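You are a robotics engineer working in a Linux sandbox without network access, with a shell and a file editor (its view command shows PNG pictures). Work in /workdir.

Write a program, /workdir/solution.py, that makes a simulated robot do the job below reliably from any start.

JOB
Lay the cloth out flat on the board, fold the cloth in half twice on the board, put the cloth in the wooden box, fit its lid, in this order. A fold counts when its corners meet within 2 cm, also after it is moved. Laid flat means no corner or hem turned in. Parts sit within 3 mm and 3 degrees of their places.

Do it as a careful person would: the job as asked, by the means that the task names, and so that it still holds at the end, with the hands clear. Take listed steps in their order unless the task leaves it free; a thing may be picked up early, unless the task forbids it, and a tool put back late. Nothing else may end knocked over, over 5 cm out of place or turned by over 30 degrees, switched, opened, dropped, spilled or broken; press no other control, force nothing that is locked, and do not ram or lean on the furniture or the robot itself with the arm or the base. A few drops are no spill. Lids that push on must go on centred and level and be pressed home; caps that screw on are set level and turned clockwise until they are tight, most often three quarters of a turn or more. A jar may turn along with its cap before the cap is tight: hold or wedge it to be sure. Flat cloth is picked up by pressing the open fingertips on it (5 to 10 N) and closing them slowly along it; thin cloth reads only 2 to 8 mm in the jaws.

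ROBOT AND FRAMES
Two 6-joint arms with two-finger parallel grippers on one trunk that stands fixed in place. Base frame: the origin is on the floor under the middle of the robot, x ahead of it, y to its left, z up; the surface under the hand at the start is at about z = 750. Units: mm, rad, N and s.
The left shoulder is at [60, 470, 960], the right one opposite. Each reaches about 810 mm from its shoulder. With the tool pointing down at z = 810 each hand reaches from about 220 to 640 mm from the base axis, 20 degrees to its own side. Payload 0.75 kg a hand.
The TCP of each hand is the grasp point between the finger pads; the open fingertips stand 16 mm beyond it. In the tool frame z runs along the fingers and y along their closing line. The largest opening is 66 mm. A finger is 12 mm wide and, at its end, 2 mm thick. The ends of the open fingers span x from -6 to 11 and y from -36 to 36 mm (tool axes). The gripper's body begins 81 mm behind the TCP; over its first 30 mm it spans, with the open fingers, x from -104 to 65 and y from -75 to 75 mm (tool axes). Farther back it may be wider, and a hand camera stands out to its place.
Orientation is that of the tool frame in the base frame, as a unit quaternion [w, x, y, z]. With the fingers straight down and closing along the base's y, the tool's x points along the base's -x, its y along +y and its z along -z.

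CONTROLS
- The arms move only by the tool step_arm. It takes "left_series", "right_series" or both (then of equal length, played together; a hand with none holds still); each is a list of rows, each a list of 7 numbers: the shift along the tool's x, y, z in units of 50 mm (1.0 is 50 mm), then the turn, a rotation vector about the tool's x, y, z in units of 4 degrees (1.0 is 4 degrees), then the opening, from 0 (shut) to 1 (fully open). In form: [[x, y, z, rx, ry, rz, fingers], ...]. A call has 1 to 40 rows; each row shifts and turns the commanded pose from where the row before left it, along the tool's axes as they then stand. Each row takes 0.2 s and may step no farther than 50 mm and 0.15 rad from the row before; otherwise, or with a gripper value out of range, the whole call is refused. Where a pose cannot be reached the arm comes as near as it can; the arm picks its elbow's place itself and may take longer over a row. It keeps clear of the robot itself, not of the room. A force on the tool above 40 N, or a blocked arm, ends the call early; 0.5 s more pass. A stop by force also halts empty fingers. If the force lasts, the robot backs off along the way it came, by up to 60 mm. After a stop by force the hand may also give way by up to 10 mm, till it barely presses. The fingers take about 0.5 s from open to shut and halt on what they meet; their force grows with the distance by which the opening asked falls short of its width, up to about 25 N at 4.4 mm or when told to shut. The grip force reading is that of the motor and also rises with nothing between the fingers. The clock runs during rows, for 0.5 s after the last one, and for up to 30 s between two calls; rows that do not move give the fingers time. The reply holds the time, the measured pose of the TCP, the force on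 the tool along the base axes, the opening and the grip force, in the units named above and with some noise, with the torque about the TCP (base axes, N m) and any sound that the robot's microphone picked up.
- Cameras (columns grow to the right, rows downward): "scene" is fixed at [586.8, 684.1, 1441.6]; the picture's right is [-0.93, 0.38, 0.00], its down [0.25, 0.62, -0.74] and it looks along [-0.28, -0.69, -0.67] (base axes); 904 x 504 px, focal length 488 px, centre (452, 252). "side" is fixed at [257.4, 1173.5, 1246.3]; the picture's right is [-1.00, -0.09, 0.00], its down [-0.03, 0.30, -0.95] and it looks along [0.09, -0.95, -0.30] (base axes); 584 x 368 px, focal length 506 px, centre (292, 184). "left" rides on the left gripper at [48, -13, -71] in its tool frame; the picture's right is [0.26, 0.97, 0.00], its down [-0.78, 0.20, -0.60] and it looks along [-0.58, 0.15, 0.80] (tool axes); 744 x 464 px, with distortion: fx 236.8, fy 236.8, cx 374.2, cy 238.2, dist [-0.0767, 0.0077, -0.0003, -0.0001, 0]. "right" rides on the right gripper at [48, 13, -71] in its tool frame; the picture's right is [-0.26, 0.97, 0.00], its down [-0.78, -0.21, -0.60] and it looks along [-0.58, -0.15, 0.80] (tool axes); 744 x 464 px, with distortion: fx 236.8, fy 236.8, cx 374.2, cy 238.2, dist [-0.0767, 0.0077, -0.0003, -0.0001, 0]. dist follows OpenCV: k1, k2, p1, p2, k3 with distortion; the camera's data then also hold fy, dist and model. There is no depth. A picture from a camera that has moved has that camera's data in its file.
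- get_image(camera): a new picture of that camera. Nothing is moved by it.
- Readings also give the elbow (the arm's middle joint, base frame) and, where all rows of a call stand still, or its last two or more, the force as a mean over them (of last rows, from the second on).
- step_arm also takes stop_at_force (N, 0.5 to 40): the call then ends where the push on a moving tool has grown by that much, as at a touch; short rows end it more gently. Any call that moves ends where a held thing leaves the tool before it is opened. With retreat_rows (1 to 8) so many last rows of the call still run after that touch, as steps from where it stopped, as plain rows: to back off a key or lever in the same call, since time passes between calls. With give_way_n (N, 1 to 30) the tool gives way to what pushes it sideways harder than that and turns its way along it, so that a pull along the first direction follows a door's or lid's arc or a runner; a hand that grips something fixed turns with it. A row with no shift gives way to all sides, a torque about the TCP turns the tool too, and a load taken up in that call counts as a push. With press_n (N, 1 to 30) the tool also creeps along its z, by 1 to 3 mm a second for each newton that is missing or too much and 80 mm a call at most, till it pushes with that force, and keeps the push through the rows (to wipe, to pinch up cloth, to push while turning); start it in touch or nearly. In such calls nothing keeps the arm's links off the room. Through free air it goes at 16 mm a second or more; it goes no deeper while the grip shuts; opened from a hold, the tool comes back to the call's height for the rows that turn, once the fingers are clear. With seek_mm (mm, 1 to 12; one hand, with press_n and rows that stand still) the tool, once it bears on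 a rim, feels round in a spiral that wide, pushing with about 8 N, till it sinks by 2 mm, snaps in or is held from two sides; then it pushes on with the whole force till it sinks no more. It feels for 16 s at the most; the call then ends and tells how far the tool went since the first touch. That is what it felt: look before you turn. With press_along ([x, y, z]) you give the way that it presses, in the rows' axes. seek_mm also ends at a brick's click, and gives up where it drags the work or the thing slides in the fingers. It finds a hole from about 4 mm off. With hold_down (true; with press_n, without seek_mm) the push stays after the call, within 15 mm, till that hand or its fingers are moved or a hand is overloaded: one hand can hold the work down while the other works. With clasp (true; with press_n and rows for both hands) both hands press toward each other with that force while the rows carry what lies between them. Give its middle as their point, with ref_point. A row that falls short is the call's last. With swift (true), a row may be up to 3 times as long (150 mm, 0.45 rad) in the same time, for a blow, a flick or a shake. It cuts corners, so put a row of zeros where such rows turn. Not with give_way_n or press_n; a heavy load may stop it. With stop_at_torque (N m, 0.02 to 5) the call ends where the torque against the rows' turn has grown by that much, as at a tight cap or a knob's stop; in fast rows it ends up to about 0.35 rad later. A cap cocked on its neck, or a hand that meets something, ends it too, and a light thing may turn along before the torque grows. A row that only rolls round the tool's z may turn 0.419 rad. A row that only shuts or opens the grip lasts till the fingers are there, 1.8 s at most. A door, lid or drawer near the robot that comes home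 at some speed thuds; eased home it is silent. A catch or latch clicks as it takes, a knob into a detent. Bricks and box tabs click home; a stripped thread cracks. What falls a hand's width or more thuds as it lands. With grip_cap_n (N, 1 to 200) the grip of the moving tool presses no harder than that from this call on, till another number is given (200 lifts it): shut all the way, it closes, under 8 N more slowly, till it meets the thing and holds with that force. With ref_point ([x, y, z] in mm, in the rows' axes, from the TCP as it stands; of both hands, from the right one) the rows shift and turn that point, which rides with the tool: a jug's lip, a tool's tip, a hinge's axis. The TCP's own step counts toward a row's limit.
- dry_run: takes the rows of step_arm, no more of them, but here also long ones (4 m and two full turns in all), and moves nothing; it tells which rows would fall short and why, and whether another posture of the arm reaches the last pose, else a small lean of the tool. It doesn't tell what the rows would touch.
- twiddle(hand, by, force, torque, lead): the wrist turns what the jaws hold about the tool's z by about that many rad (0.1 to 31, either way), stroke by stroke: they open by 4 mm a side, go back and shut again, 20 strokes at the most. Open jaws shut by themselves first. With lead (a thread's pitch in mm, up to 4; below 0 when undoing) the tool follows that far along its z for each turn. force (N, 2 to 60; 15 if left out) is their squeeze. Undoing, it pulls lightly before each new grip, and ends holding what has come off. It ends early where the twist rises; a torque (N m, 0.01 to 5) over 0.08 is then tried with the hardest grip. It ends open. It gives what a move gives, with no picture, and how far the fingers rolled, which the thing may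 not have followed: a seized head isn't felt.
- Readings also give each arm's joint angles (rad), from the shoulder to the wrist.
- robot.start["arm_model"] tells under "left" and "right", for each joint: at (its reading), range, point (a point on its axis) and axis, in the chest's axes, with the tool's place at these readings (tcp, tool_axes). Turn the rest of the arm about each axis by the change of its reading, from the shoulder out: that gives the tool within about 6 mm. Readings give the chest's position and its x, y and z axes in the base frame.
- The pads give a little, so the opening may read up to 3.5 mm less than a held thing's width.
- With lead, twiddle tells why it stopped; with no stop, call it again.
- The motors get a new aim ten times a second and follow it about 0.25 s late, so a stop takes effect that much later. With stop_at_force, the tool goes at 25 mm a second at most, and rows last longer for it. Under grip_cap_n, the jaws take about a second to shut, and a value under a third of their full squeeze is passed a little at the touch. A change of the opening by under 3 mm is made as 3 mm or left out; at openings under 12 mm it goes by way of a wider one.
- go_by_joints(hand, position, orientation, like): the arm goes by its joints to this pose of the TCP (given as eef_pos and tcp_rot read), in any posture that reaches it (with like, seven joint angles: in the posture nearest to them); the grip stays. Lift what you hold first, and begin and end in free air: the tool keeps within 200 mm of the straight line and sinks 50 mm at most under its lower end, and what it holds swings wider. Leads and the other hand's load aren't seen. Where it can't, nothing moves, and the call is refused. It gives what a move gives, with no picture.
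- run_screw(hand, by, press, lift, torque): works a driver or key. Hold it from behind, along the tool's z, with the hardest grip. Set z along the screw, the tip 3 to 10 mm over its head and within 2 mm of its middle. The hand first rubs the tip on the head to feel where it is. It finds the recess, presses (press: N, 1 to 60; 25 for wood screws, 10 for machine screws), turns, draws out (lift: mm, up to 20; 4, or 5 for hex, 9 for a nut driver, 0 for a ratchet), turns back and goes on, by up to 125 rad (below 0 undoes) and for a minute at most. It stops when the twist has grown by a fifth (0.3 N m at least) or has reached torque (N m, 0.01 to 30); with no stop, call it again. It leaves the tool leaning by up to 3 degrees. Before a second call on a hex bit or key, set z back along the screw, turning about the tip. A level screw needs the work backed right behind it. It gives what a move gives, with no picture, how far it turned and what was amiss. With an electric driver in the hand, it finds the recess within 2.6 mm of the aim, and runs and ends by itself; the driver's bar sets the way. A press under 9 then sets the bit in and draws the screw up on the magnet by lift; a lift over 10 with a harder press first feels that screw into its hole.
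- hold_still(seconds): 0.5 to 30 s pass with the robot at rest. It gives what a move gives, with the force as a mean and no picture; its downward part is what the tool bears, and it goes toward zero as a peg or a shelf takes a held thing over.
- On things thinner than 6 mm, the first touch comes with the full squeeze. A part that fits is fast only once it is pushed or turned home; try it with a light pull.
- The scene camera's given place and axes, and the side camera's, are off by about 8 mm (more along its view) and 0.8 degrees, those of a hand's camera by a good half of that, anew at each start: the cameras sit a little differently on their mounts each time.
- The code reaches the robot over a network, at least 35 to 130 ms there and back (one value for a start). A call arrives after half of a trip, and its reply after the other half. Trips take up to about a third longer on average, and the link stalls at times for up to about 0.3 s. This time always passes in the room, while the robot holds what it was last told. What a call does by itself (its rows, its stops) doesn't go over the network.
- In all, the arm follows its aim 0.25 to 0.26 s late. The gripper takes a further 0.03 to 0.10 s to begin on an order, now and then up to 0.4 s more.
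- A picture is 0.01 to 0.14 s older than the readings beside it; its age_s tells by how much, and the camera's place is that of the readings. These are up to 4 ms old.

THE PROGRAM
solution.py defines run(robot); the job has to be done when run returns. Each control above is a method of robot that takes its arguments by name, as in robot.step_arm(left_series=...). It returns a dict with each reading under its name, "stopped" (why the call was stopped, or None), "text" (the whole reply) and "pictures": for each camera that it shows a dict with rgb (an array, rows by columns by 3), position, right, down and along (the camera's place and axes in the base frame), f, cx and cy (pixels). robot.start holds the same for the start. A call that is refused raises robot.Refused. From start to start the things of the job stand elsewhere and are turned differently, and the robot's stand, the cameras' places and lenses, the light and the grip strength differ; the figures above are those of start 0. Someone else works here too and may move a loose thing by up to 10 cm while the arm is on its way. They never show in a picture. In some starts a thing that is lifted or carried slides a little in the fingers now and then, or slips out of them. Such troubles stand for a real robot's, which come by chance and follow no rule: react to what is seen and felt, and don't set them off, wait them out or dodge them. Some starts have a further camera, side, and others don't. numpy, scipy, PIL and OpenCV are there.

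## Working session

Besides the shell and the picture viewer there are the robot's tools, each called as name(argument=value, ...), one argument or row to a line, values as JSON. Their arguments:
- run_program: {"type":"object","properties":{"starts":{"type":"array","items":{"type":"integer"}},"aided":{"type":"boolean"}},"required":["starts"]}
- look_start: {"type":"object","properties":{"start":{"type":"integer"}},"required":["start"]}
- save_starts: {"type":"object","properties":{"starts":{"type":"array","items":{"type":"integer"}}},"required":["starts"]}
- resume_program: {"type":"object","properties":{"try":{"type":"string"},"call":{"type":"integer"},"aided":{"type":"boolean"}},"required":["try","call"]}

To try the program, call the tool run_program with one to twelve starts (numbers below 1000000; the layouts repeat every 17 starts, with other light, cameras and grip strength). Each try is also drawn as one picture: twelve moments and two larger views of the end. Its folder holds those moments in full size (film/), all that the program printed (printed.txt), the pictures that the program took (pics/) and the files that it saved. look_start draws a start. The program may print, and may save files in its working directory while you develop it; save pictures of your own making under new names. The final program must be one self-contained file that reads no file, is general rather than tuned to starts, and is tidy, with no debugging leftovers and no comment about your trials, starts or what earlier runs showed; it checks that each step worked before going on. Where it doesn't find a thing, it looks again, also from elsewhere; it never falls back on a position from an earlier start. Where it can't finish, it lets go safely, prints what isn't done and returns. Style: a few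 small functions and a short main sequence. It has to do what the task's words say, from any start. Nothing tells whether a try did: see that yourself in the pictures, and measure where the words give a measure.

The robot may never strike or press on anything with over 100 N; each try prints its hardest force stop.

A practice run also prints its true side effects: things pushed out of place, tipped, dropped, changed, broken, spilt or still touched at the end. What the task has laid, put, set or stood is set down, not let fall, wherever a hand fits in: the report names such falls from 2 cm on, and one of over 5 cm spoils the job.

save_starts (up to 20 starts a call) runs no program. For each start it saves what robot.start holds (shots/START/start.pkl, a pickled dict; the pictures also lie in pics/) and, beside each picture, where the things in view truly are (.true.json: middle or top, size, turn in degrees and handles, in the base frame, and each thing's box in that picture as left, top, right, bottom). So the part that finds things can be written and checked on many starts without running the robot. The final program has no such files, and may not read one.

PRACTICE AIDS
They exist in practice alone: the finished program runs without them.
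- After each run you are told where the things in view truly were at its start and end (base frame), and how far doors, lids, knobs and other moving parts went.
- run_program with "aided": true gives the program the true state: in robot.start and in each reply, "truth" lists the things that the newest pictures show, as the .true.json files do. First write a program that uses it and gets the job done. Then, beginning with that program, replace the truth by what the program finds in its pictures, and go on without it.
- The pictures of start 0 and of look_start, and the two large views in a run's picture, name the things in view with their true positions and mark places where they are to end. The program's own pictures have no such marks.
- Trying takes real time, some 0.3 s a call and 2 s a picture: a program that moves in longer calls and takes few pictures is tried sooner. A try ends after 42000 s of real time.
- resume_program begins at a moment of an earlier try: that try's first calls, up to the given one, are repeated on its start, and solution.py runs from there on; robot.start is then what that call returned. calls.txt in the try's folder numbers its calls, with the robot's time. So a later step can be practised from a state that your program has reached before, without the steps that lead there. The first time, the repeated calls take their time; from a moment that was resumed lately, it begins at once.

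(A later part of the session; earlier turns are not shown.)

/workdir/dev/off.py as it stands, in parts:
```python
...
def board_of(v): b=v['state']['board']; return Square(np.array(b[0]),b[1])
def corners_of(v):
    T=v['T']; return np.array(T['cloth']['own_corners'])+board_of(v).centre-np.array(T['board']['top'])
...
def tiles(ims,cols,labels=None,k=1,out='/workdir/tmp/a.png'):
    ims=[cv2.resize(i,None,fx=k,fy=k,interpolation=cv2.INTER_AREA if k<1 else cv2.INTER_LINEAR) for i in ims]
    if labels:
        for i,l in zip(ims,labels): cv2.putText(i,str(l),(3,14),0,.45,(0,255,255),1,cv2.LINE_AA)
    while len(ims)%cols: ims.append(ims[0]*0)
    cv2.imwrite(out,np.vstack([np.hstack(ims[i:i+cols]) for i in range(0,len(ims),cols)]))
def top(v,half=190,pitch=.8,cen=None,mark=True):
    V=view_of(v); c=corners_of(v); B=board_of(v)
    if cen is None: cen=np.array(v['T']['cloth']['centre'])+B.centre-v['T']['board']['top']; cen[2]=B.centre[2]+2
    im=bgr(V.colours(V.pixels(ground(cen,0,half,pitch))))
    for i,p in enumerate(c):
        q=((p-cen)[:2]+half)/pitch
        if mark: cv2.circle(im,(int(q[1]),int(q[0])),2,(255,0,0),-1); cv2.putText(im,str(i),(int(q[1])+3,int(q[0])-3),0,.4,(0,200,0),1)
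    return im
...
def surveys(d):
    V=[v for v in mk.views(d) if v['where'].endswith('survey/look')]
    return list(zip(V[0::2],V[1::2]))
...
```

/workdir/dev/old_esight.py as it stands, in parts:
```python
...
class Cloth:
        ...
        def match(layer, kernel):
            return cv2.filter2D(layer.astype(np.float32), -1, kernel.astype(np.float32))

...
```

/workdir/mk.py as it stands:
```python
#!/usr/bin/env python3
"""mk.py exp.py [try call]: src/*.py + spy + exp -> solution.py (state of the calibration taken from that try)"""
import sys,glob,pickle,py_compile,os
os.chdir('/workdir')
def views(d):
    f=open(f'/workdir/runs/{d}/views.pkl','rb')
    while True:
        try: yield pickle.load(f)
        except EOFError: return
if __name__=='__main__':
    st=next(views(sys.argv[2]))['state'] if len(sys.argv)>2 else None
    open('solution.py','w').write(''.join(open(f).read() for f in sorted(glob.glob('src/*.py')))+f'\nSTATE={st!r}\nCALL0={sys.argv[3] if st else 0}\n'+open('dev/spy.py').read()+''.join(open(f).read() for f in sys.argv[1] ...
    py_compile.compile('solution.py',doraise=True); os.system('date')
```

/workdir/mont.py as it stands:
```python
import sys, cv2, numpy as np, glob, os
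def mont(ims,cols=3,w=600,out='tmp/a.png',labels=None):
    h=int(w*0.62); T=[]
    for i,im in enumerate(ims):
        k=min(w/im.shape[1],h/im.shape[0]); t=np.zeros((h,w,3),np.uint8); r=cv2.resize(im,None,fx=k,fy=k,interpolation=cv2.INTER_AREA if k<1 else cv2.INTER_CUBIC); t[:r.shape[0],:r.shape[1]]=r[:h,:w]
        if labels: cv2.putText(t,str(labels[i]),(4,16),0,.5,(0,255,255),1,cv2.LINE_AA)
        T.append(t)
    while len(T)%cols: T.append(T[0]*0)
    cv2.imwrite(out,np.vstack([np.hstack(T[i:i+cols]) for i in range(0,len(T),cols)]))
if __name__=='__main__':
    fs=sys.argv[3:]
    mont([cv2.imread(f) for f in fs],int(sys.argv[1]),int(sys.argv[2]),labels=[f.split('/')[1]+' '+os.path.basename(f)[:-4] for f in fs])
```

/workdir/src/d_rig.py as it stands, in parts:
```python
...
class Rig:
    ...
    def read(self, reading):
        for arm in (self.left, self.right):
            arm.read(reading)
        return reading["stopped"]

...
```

```bash
cd /workdir && ./lg 049_start16 114 139 | cut -c1-220; python3 - <<'E'
exec(open('/workdir/dev/off.py').read())
v=next(mk.views('049_start16'))
for k,t in v['T'].items(): print(k,{a:b for a,b in t.items() if a not in('name','own_corners','box')})
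E
```

```text
114 pic left spread/find_cloth/survey/look
115 pic right spread/find_cloth/survey/look
## flat? 0.48 [328. 25. 353. 177.] 39.5 196 [0.98, 0.97, 0.35, 0.1]
116 spread/stretch_out/pinch t=223.9 
 l [252. 184.7 850.1] e=[1.2 -1.4 -1.1] F=[1.2, -0.8, 2.7] w=66.0 g=0.0
 r [328.9 -148.7 850.4] e=[-0.2 -1.7 -0.8] F=[1.1, 1.1, 2.7] w=65.8 g=0.0
117 spread/stretch_out/pinch t=225.9 
 l [251.2 185.8 748.6] e=[0.5 -0.4 0.4] F=[-2.7, 4.7, 2.7] w=66.0 g=0.1
 r [330.4 -147. 749.2] e=[1.3 -0.1 1. ] F=[0.7, 0.9, 2.3] w=65.8 g=0.1
118 spread/stretch_out/pinch/press t=228.1 
 l [251.7 184.6 741.7] e=[0.9 -1.5 -6.5] F=[-2.0, 0.4, 10.5] w=66.0 g=0.0
 r [330.7 -146.4 742.7] e=[1.6 0.6 -5.5] F=[-0.8, -1.0, 9.4] w=66.0 g=0.0
119 spread/stretch_out/pinch/press t=232.9 
 l [247.3 182.3 741.5] e=[-4.4 -2.3 -0.1] F=[-4.0, -0.2, 12.8] w=2.9 g=26.7
 r [328.2 -144.6 742.1] e=[-2.5 1.9 -0.6] F=[-1.2, -1.3, 9.4] w=7.8 g=21.7
120 go_by_joints spread/stretch_out/carry/anchor t=233.7 
 l [247.4 182.4 741.5] e=[0.2 0.1 0. ] F=[1.2, 0.3, 0.8] w=2.8 g=26.7
121 go_by_joints spread/stretch_out/carry/anchor t=234.5 
 r [328.1 -143.4 743.8] e=[-0.1 1.2 1.7] F=[-0.7, -0.5, 1.9] w=6.2 g=16.5
122 spread/stretch_out/carry t=236.7 
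 l [246.4 179.8 942. ] e=[-0.8 -2.5 0.5] F=[-0.4, -0.5, -3.5] w=2.8 g=27.3
 r [328.3 -144.1 943.2] e=[0.1 0.5 1.2] F=[-0.2, 0.2, -3.3] w=2.5 g=27.1
123 spread/stretch_out/draw_taut/carry t=239.8 
 l [410.4 130.3 1069.4] e=[0.4 0.3 0.2] F=[-4.7, 4.4, -1.9] w=2.8 g=27.3
 r [410.2 -131.5 1068.5] e=[0.2 -1.5 -0.7] F=[-7.7, -7.4, -4.6] w=2.4 g=27.1
124 spread/stretch_out/draw_taut/carry t=240.6 
 l [409.9 139. 1068.5] e=[-0.1 -0. -0.7] F=[9.7, -8.4, 5.6] w=2.8 g=26.7
 r [410.5 -140.3 1069. ] e=[0.5 -1.3 -0.2] F=[10.1, 8.5, 5.1] w=2.4 g=27.0
125 spread/stretch_out/draw_taut/carry t=241.6 
 l [410.1 148. 1068.5] e=[0.1 0. -0.7] F=[9.7, -9.4, 5.1] w=2.8 g=26.8
 r [410.1 -149.2 1068.3] e=[0.1 -1.2 -0.9] F=[9.3, 8.6, 4.5] w=2.4 g=26.7
126 spread/stretch_out/draw_taut/carry t=242.4 
 l [409.5 156.3 1068.7] e=[-0.5 -0.7 -0.5] F=[8.1, -8.0, 4.5] w=2.8 g=27.3
 r [410.6 -157.6 1068.1] e=[0.6 -0.6 -1.1] F=[9.2, 7.8, 4.8] w=2.4 g=27.2
127 spread/stretch_out/draw_taut/carry t=243.2 
 l [408.4 164.9 1067.5] e=[-1.6 -1.1 -1.7] F=[9.3, -8.4, 4.7] w=2.8 g=26.9
 r [410.3 -165.4 1069.3] e=[0.3 0.6 0.1] F=[8.4, 8.5, 4.9] w=2.4 g=26.9
128 spread/stretch_out/draw_taut/carry t=243.9 
 l [407.4 171.3 1068.1] e=[-2.6 -3.7 -1.1] F=[8.5, -8.5, 5.4] w=2.9 g=27.5
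 r [408.5 -173.4 1068.4] e=[-1.5 1.6 -0.8] F=[7.3, 8.8, 4.7] w=2.4 g=26.9
129 spread/stretch_out/draw_taut/carry t=244.9 
 l [404.9 178.9 1067.2] e=[-5.1 -5.1 -2. ] F=[6.9, -10.5, 3.2] w=2.9 g=26.9
 r [406.5 -178.1 1068.7] e=[-3.5 5.9 -0.4] F=[7.9, 8.8, 3.7] w=2.4 g=26.7
130 spread/stretch_out/draw_taut/carry t=245.7 
 l [402.6 183. 1067.5] e=[-7.4 -10. -1.7] F=[7.7, -11.7, 4.5] w=2.9 g=26.9
 r [403.7 -182.7 1068.7] e=[-6.3 10.3 -0.5] F=[8.7, 11.6, 5.0] w=2.4 g=26.9
## span 342 352 [2.9, 2.4] Ao 0
131 spread/stretch_out/lay_down/carry t=248.1 
 l [545. 187.1 1019.4] e=[-1.3 -4.7 -0.8] F=[-4.6, 1.5, -0.7] w=2.8 g=26.6
 r [579.4 -152.3 1020.5] e=[-4.1 6.6 0.4] F=[1.2, 0.9, 4.0] w=2.4 g=27.1
132 spread/stretch_out/lay_down/carry t=253.7 stopped in row 25 (right hand): the force on the tool passed its limit at 52 N (the readings are from after the stop); the commanded pose is now the measured one
 l [296.2 166.3 761.8] e=[46. 5.9 14.6] F=[-0.6, 0.2, -3.3] w=2.8 g=26.8
 r [358.1 -182.3 789.7] e=[70.6 8.1 42.5] F=[-3.7, -3.4, 2.7] w=2.4 g=27.0
## TROUBLE [2.8, 2.4]
133 go_by_joints spread/__exit__/recovering/let_go/park/anchor t=254.5 
 l [296.2 166.3 761.8] e=[0. 0. 0.] F=[0.3, -1.0, -2.0] w=2.8 g=27.1
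134 spread/__exit__/recovering/let_go/park t=257.1 stopped in row 11 (left hand): the arm was blocked; the commanded pose is now the measured one
 l [357. 259.5 937.5] e=[-3. -270.5 -92.5] F=[-1.0, -8.8, -4.8] w=3.1 g=20.2
135 go_by_joints spread/find_cloth/survey/let_go/carry/anchor t=257.9 
 l [351.5 252.5 937.6] e=[-5.6 -7. 0.2] F=[0.3, -4.0, -1.1] w=2.8 g=27.1
136 go_by_joints spread/find_cloth/survey/let_go/carry/anchor t=258.7 
 r [335.9 -119.1 814. ] e=[-22.2 63.2 24.3] F=[1.4, 4.3, -0.9] w=1.9 g=26.7
137 spread/find_cloth/survey/let_go/carry t=262.0 stopped in row 13 (right hand): the force on the tool passed its limit at 48 N (the readings are from after the stop); the commanded pose is now the measured one
 l [390.8 196.2 848.7] e=[-18.7 -24.7 15.6] F=[0.5, -2.7, -4.9] w=2.8 g=26.6
 r [417.6 -175.9 743.7] e=[7.1 45. 58.4] F=[1.5, 3.9, 0.4] w=1.8 g=27.0
## TROUBLE [2.8, 1.8]
138 go_by_joints __exit__/recovering/let_go/park/anchor t=262.8 
 r [415.7 -172.8 744.1] e=[-1.9 3. 0.4] F=[-1.7, 2.0, -1.7] w=1.8 g=26.8
139 __exit__/recovering/let_go/park t=265.4 stopped in row 10 (right hand): the arm was blocked; the commanded pose is now the measured one
 r [411.5 -247. 928.8] e=[51.5 283. -101.2] F=[-4.1, 3.7, -2.3] w=2.0 g=27.0
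## Traceback (most recent call last):
 File "solution.py", line 1149, in run
 try: main(rig)
 ~~~~^^^^^
 File "solution.py", line 1062, in main
 pack_cloth(rig)
 ~~~~~~~~~~^^^^^
 File "solution.py", line 1048, in pack_cloth
 raise Trouble("the cloth could not be folded and put away")
<run_path>.Trouble: the cloth could not be folded and put away

cloth {'centre': [297.0, 347.0, 752.0], 'corners': [[270.0, 459.0, 736.0], [210.0, 374.0, 743.0], [406.0, 253.0, 748.0], [405.0, 330.0, 736.0]], 'top_z': 797.0, 'lies_open': 0.28}
board {'top': [384.0, -1.0, 741.0], 'size': [410.0, 410.0], 'yaw': -84.0}
cloth box {'top': [331.0, -359.0, 741.0], 'size': [200.0, 200.0], 'yaw': -84.0}
wooden lid {'centre': [613.0, -424.0, 757.0], 'size': [216.0, 216.0, 44.0], 'yaw': -168.0, 'tilt': 0, 'foot_top_z': [735.0, 779.0]}
wooden box {'centre': [331.0, -359.0, 757.0], 'size': [216.0, 216.0, 45.0], 'yaw': -84.0, 'tilt': 0, 'foot_top_z': [735.0, 780.0]}
clove jar {'centre': [709.0, 385.0, 790.0], 'size': [66.0, 66.0, 110.0], 'yaw': -89.0, 'tilt': 0, 'foot_top_z': [735.0, 845.0]}
myrrh jar {'centre': [719.0, 291.0, 773.0], 'size': [54.0, 54.0, 76.0], 'yaw': -104.0, 'tilt': 0, 'foot_top_z': [735.0, 811.0]}
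cassia jar {'centre': [791.0, -202.0, 790.0], 'size': [66.0, 66.0, 110.0], 'yaw': -103.0, 'tilt': 0, 'foot_top_z': [735.0, 845.0]}
orris jar {'centre': [802.0, -300.0, 773.0], 'size': [54.0, 54.0, 76.0], 'yaw': -96.0, 'tilt': 0, 'foot_top_z': [735.0, 811.0]}
sandal jar {'centre': [718.0, 472.0, 782.0], 'size': [60.0, 60.0, 94.0], 'yaw': -83.0, 'tilt': 0, 'foot_top_z': [735.0, 829.0]}
vetiver jar {'centre': [812.0, -396.0, 782.0], 'size': [60.0, 60.0, 94.0], 'yaw': -105.0, 'tilt': 0, 'foot_top_z': [735.0, 829.0]}
sage jar {'centre': [763.0, -117.0, 782.0], 'size': [60.0, 60.0, 94.0], 'yaw': -81.0, 'tilt': 0, 'foot_top_z': [735.0, 829.0]}
juniper jar {'centre': [744.0, 192.0, 782.0], 'size': [60.0, 60.0, 94.0], 'yaw': -96.0, 'tilt': 0, 'foot_top_z': [735.0, 829.0]}
benzoin jar {'centre': [761.0, 108.0, 790.0], 'size': [66.0, 66.0, 110.0], 'yaw': -66.0, 'tilt': 0, 'foot_top_z': [735.0, 845.0]}
laurel jar {'centre': [757.0, 8.0, 773.0], 'size': [54.0, 54.0, 76.0], 'yaw': -84.0, 'tilt': 0, 'foot_top_z': [735.0, 811.0]}
```

```bash
cd /workdir && ls runs/049_start16 runs/049_start16/film; cat mont.py; python3 mont.py 3 660 $(ls runs/049_start16/film/* | tail -6)
```

```text
runs/049_start16:
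calls.txt
film
film.png
log.txt
pics
printed.txt
solution.py
views.pkl

runs/049_start16/film:
00_0s.png
01_13s.png
02_44s.png
03_61s.png
04_79s.png
05_97s.png
06_117s.png
07_141s.png
08_173s.png
09_195s.png
10_233s.png
11_265s.png
import sys, cv2, numpy as np, glob, os
def mont(ims,cols=3,w=600,out='tmp/a.png',labels=None):
    h=int(w*0.62); T=[]
    for i,im in enumerate(ims):
        k=min(w/im.shape[1],h/im.shape[0]); t=np.zeros((h,w,3),np.uint8); r=cv2.resize(im,None,fx=k,fy=k,interpolation=cv2.INTER_AREA if k<1 else cv2.INTER_CUBIC); t[:r.shape[0],:r.shape[1]]=r[:h,:w]
        if labels: cv2.putText(t,str(labels[i]),(4,16),0,.5,(0,255,255),1,cv2.LINE_AA)
        T.append(t)
    while len(T)%cols: T.append(T[0]*0)
    cv2.imwrite(out,np.vstack([np.hstack(T[i:i+cols]) for i in range(0,len(T),cols)]))
if __name__=='__main__':
    fs=sys.argv[3:]
    mont([cv2.imread(f) for f in fs],int(sys.argv[1]),int(sys.argv[2]),labels=[f.split('/')[1]+' '+os.path.basename(f)[:-4] for f in fs])
```

View /workdir/tmp/a.png

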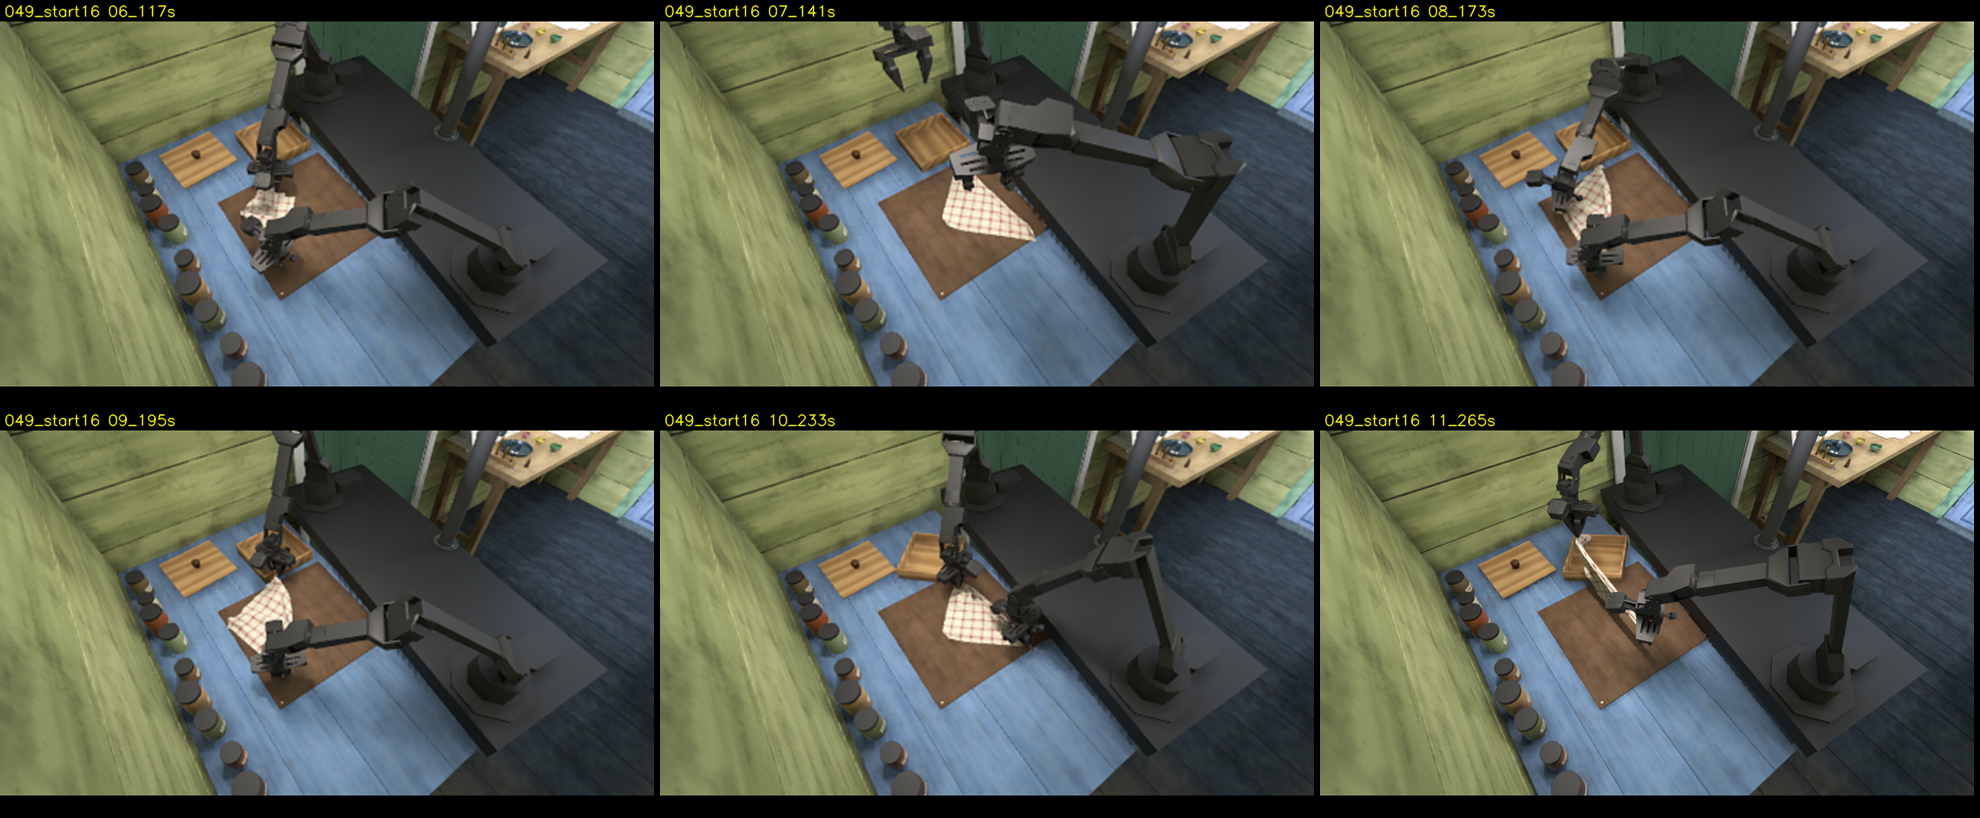

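```bash
cd /workdir && python3 - <<'E'
import json,glob,numpy as np,os
np.set_printoptions(precision=0,suppress=True)
for s in sorted(int(x) for x in os.listdir('shots')):
    T={}
    for f in glob.glob(f'shots/{s}/**/*.true.json',recursive=True):
        d=json.load(open(f)); d=d if isinstance(d,list) else d.get('things',d)
        for t in d: T[t['name']]=t
    b=T['board']; yaw=(b['yaw']+45)%90-45; R=np.array([[np.cos(np.radians(yaw)),-np.sin(np.radians(yaw))],[np.sin(np.radians(yaw)),np.cos(np.radians(yaw))]])
    x=T.get('wooden box'); 
    print(s,s%17,b['top'],yaw,x and (np.array(x['centre'])-b['top'])[:2]@R, x and (x['yaw']-yaw+45)%90-45)
E
```

```text
0 0 [398.0, -69.0, 750.0] -1.0 [ -91. -350.] 0.0
1 1 [434.0, -149.0, 744.0] -1.0 [ -91. -350.] 0.0
2 2 [421.0, -32.0, 739.0] -1.0 [ -91. -351.] 0.0
3 3 [454.0, -141.0, 750.0] -1.0 [ -88. -351.] 0.0
4 4 [333.0, -627.0, 752.0] 43.0 [-349.   92.] 0.0
5 5 [431.0, -74.0, 745.0] 5.0 [ -92. -349.] 0.0
6 6 [438.0, -94.0, 752.0] 6.0 [ -91. -350.] 0.0
7 7 [369.0, -66.0, 756.0] 0.0 [ -87. -349.] 0.0
8 8 [380.0, -14.0, 736.0] 4.0 [ -91. -350.] 0.0
9 9 [394.0, -67.0, 754.0] 1.0 [ -88. -351.] 0.0
10 10 [402.0, -34.0, 741.0] 7.0 [ -90. -350.] 0.0
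11 11 [431.0, -74.0, 754.0] -2.0 [ -90. -350.] 0.0
12 12 [395.0, -81.0, 748.0] 5.0 [ -89. -351.] 0.0
13 13 [402.0, -98.0, 744.0] 3.0 [ -92. -349.] 0.0
14 14 [450.0, -93.0, 754.0] -3.0 [ -90. -350.] 0.0
15 15 [374.0, -134.0, 738.0] -4.0 [ -92. -346.] 0.0
16 16 [384.0, -1.0, 741.0] 6.0 [ -90. -350.] 0.0
17 0 [398.0, -69.0, 738.0] -1.0 [ -91. -350.] 0.0
18 1 [434.0, -149.0, 740.0] -1.0 [ -91. -350.] 0.0
19 2 [421.0, -32.0, 741.0] -1.0 [ -91. -351.] 0.0
21 4 [431.0, -148.0, 740.0] -2.0 [ -92. -349.] 0.0
24 7 [419.0, -116.0, 744.0] 0.0 [ -92. -350.] 0.0
32 15 [374.0, -134.0, 742.0] -4.0 [ -91. -346.] -1.0
38 4 [431.0, -148.0, 740.0] -2.0 [ -92. -349.] 0.0
41 7 [419.0, -116.0, 744.0] 0.0 [ -92. -350.] 0.0
49 15 [374.0, -134.0, 742.0] -4.0 [ -91. -346.] -1.0
55 4 [333.0, -627.0, 747.0] 43.0 [-349.   92.] 0.0
72 4 [383.0, -96.0, 754.0] -2.0 [ -87. -348.] 1.0
100 15 [427.0, -89.0, 749.0] -4.0 [ -90. -349.] 0.0
101 16 [384.0, -2.0, 747.0] 6.0 [ -90. -350.] 0.0
102 0 [398.0, -69.0, 746.0] -1.0 [ -91. -350.] 0.0
103 1 [434.0, -149.0, 747.0] -1.0 [ -91. -350.] 0.0
104 2 [421.0, -32.0, 749.0] -1.0 [ -91. -351.] 0.0
105 3 [454.0, -141.0, 751.0] -1.0 [ -88. -351.] 0.0
107 5 [431.0, -74.0, 745.0] 5.0 [ -92. -349.] 0.0
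108 6 [438.0, -94.0, 742.0] 6.0 [ -91. -349.] 0.0
109 7 [419.0, -116.0, 749.0] 0.0 [ -92. -350.] 0.0
110 8 [380.0, -14.0, 739.0] 4.0 [ -91. -350.] 0.0
111 9 [394.0, -67.0, 750.0] 1.0 [ -88. -351.] 0.0
112 10 [402.0, -34.0, 744.0] 7.0 [ -90. -350.] 0.0
```

```bash
cd /workdir && cat > tmp/q1.py <<'E'
import re,glob,sys,numpy as np
R=[]
for f in sorted(glob.glob(f'/workdir/runs/{sys.argv[1]}_start*/printed.txt')):
    for l in open(f):
        m=re.search(r'#(\d+) .*flat\? ([\d.]+) \[([^\]]*)\] ([\d.]+) (\d+) .*(\[\[.*\]\]) open=([\d.]+) top=([\d.]+)',l)
        if m and float(m[2])>.88:
            c=np.array(eval(m[6]),float); s=np.linalg.norm((c-np.roll(c,1,0))[:,:2],axis=1)
            R.append((float(m[7]),float(m[2]),min(map(float,m[3].split())),float(m[4]),int(m[5]),int(s.min()),int(np.ptp(c[:,2])),int(float(m[8])-c[:,2].min()),f.split('/')[-2][9:]+':'+m[1]))
for r in sorted(R,reverse=True): print(*r,'FLAT' if r[1]>.93 and r[2]>302 and r[3]<7 and r[4]<204 else '')
E
python3 tmp/q1.py 049 | column -c 200
```

```text
bash: column: command not found
Exception ignored on flushing sys.stdout:
BrokenPipeError: [Errno 32] Broken pipe
```

```bash
cd /workdir && python3 tmp/q1.py 049 | paste - - | expand -t 60
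```

```text
0.98 1.0 307.0 5.6 195 302 2 11 1:119 FLAT                  0.98 0.97 292.0 8.9 195 280 0 15 11:128 
0.97 0.99 303.0 16.2 181 289 10 14 6:223                    0.97 0.99 296.0 19.8 188 288 10 15 7:161 
0.97 0.98 305.0 11.8 181 298 20 20 0:262                    0.97 0.98 304.0 7.7 191 300 5 15 1:72 
0.97 0.97 302.0 17.3 206 283 11 14 0:248                    0.97 0.96 304.0 9.5 188 299 13 13 0:159 
0.97 0.96 298.0 4.5 197 301 6 13 0:173                      0.96 0.98 300.0 12.4 189 291 8 12 1:152 
0.96 0.98 300.0 7.1 189 294 0 10 1:105                      0.96 0.98 290.0 15.2 204 285 10 15 6:208 
0.96 0.98 288.0 9.2 182 288 3 16 3:240                      0.96 0.97 275.0 13.9 193 261 2 17 3:203 
0.96 0.96 298.0 7.6 183 278 9 15 0:234                      0.95 0.96 300.0 6.4 188 270 8 16 0:208 
0.95 0.96 298.0 9.6 200 287 15 15 2:125                     0.95 0.96 297.0 11.9 178 267 6 24 7:245 
0.95 0.95 296.0 14.9 190 282 3 16 0:145                     0.95 0.95 295.0 11.3 200 283 13 14 9:104 
0.95 0.95 294.0 5.1 184 295 16 18 7:111                     0.94 0.96 290.0 11.3 200 294 11 22 3:256 
0.93 0.94 299.0 15.8 223 291 12 18 6:170                    0.93 0.94 292.0 6.8 186 272 4 19 3:224 
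0.93 0.94 289.0 16.1 178 250 11 20 2:92                     0.93 0.93 292.0 8.7 186 280 13 18 9:118 
0.93 0.93 291.0 18.0 183 272 16 18 9:78                     0.92 0.94 293.0 12.8 181 286 13 19 2:75 
0.92 0.93 276.0 14.9 211 274 7 27 6:140                     0.92 0.92 296.0 13.9 202 269 13 20 8:80 
0.92 0.92 288.0 13.9 189 267 1 22 3:284                     0.92 0.92 288.0 5.2 184 262 16 16 2:170 
0.92 0.92 282.0 23.1 188 277 9 23 6:156                     0.92 0.92 281.0 5.8 202 269 0 24 11:202 
0.92 0.92 280.0 15.1 181 279 12 22 7:215                    0.91 0.92 296.0 16.6 179 271 7 22 3:143 
0.91 0.92 284.0 11.3 190 268 17 17 9:217                    0.91 0.9 299.0 11.8 176 275 0 30 11:183 
0.9 0.92 290.0 17.0 210 269 3 28 1:166                      0.9 0.89 284.0 12.2 182 243 1 15 11:223 
0.89 0.91 287.0 7.3 182 276 0 26 1:91                       0.89 0.91 286.0 9.9 179 282 7 24 7:180 
0.89 0.91 284.0 18.7 195 247 8 20 7:229                     0.89 0.91 273.0 6.8 175 269 9 28 13:95 
0.89 0.9 289.0 11.4 174 271 12 21 13:114                    0.89 0.9 288.0 23.5 183 268 13 28 7:194 
0.89 0.89 284.0 8.6 196 249 14 15 2:144                     0.89 0.89 281.0 8.1 208 277 16 31 9:231 
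0.89 0.89 280.0 7.1 196 277 8 27 1:199                      0.89 0.89 278.0 12.3 191 255 15 26 9:257 
0.88 0.92 285.0 4.9 188 246 3 16 13:188                     0.88 0.9 290.0 16.7 178 262 22 23 5:260 
0.88 0.9 286.0 4.2 196 266 9 20 5:213                       0.88 0.9 283.0 5.8 186 247 13 28 9:132 
0.88 0.89 276.0 19.7 187 264 8 28 6:237                     0.88 0.89 252.0 10.3 172 242 12 26 9:147 
0.87 0.9 278.0 11.4 178 252 11 27 7:147                     0.87 0.89 281.0 8.4 180 271 0 23 1:218 
```

```bash
cd /workdir && cat > tmp/v6.py <<'E'
"""v6.py RUN variant-regex: corner close-ups (best survey cam) after given variants"""
exec(open('/workdir/dev/off.py').read())
import re
ims=[];L=[]
for f in sorted(glob.glob(f'/workdir/runs/{sys.argv[1]}_start*/printed.txt')):
    d=f.split('/')[-2]; last=None; want={}
    for l in open(f):
        m=re.search(r'span .*\] (\w+) (\d) ',l)
        if m: last=m[1]+m[2]
        m=re.search(r'#(\d+) .*flat\? ([\d.]+)',l)
        if m and last and re.match(sys.argv[2],last) and float(m[2])>.85: want[int(m[1])]=last
        if m: last=None
    for P in surveys(d):
        if P[1]['n'] in want:
            a,b=top(P[0],180,1.),top(P[1],180,1.); 
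            im=np.hstack([b[:,:180],a[:,180:]]); c=corners_of(P[0]); ims.append(im); L.append(f"{d[9:]} #{P[1]['n']} {want[P[1]['n']]} z{(c[:,2]-board_of(P[0]).centre[2]).astype(int)} o{P[0]['T']['cloth']['lies_open']}")
tiles(ims[:15],5,L,1.1)
E
python3 tmp/v6.py 049 co
```

```text
(no output)
```

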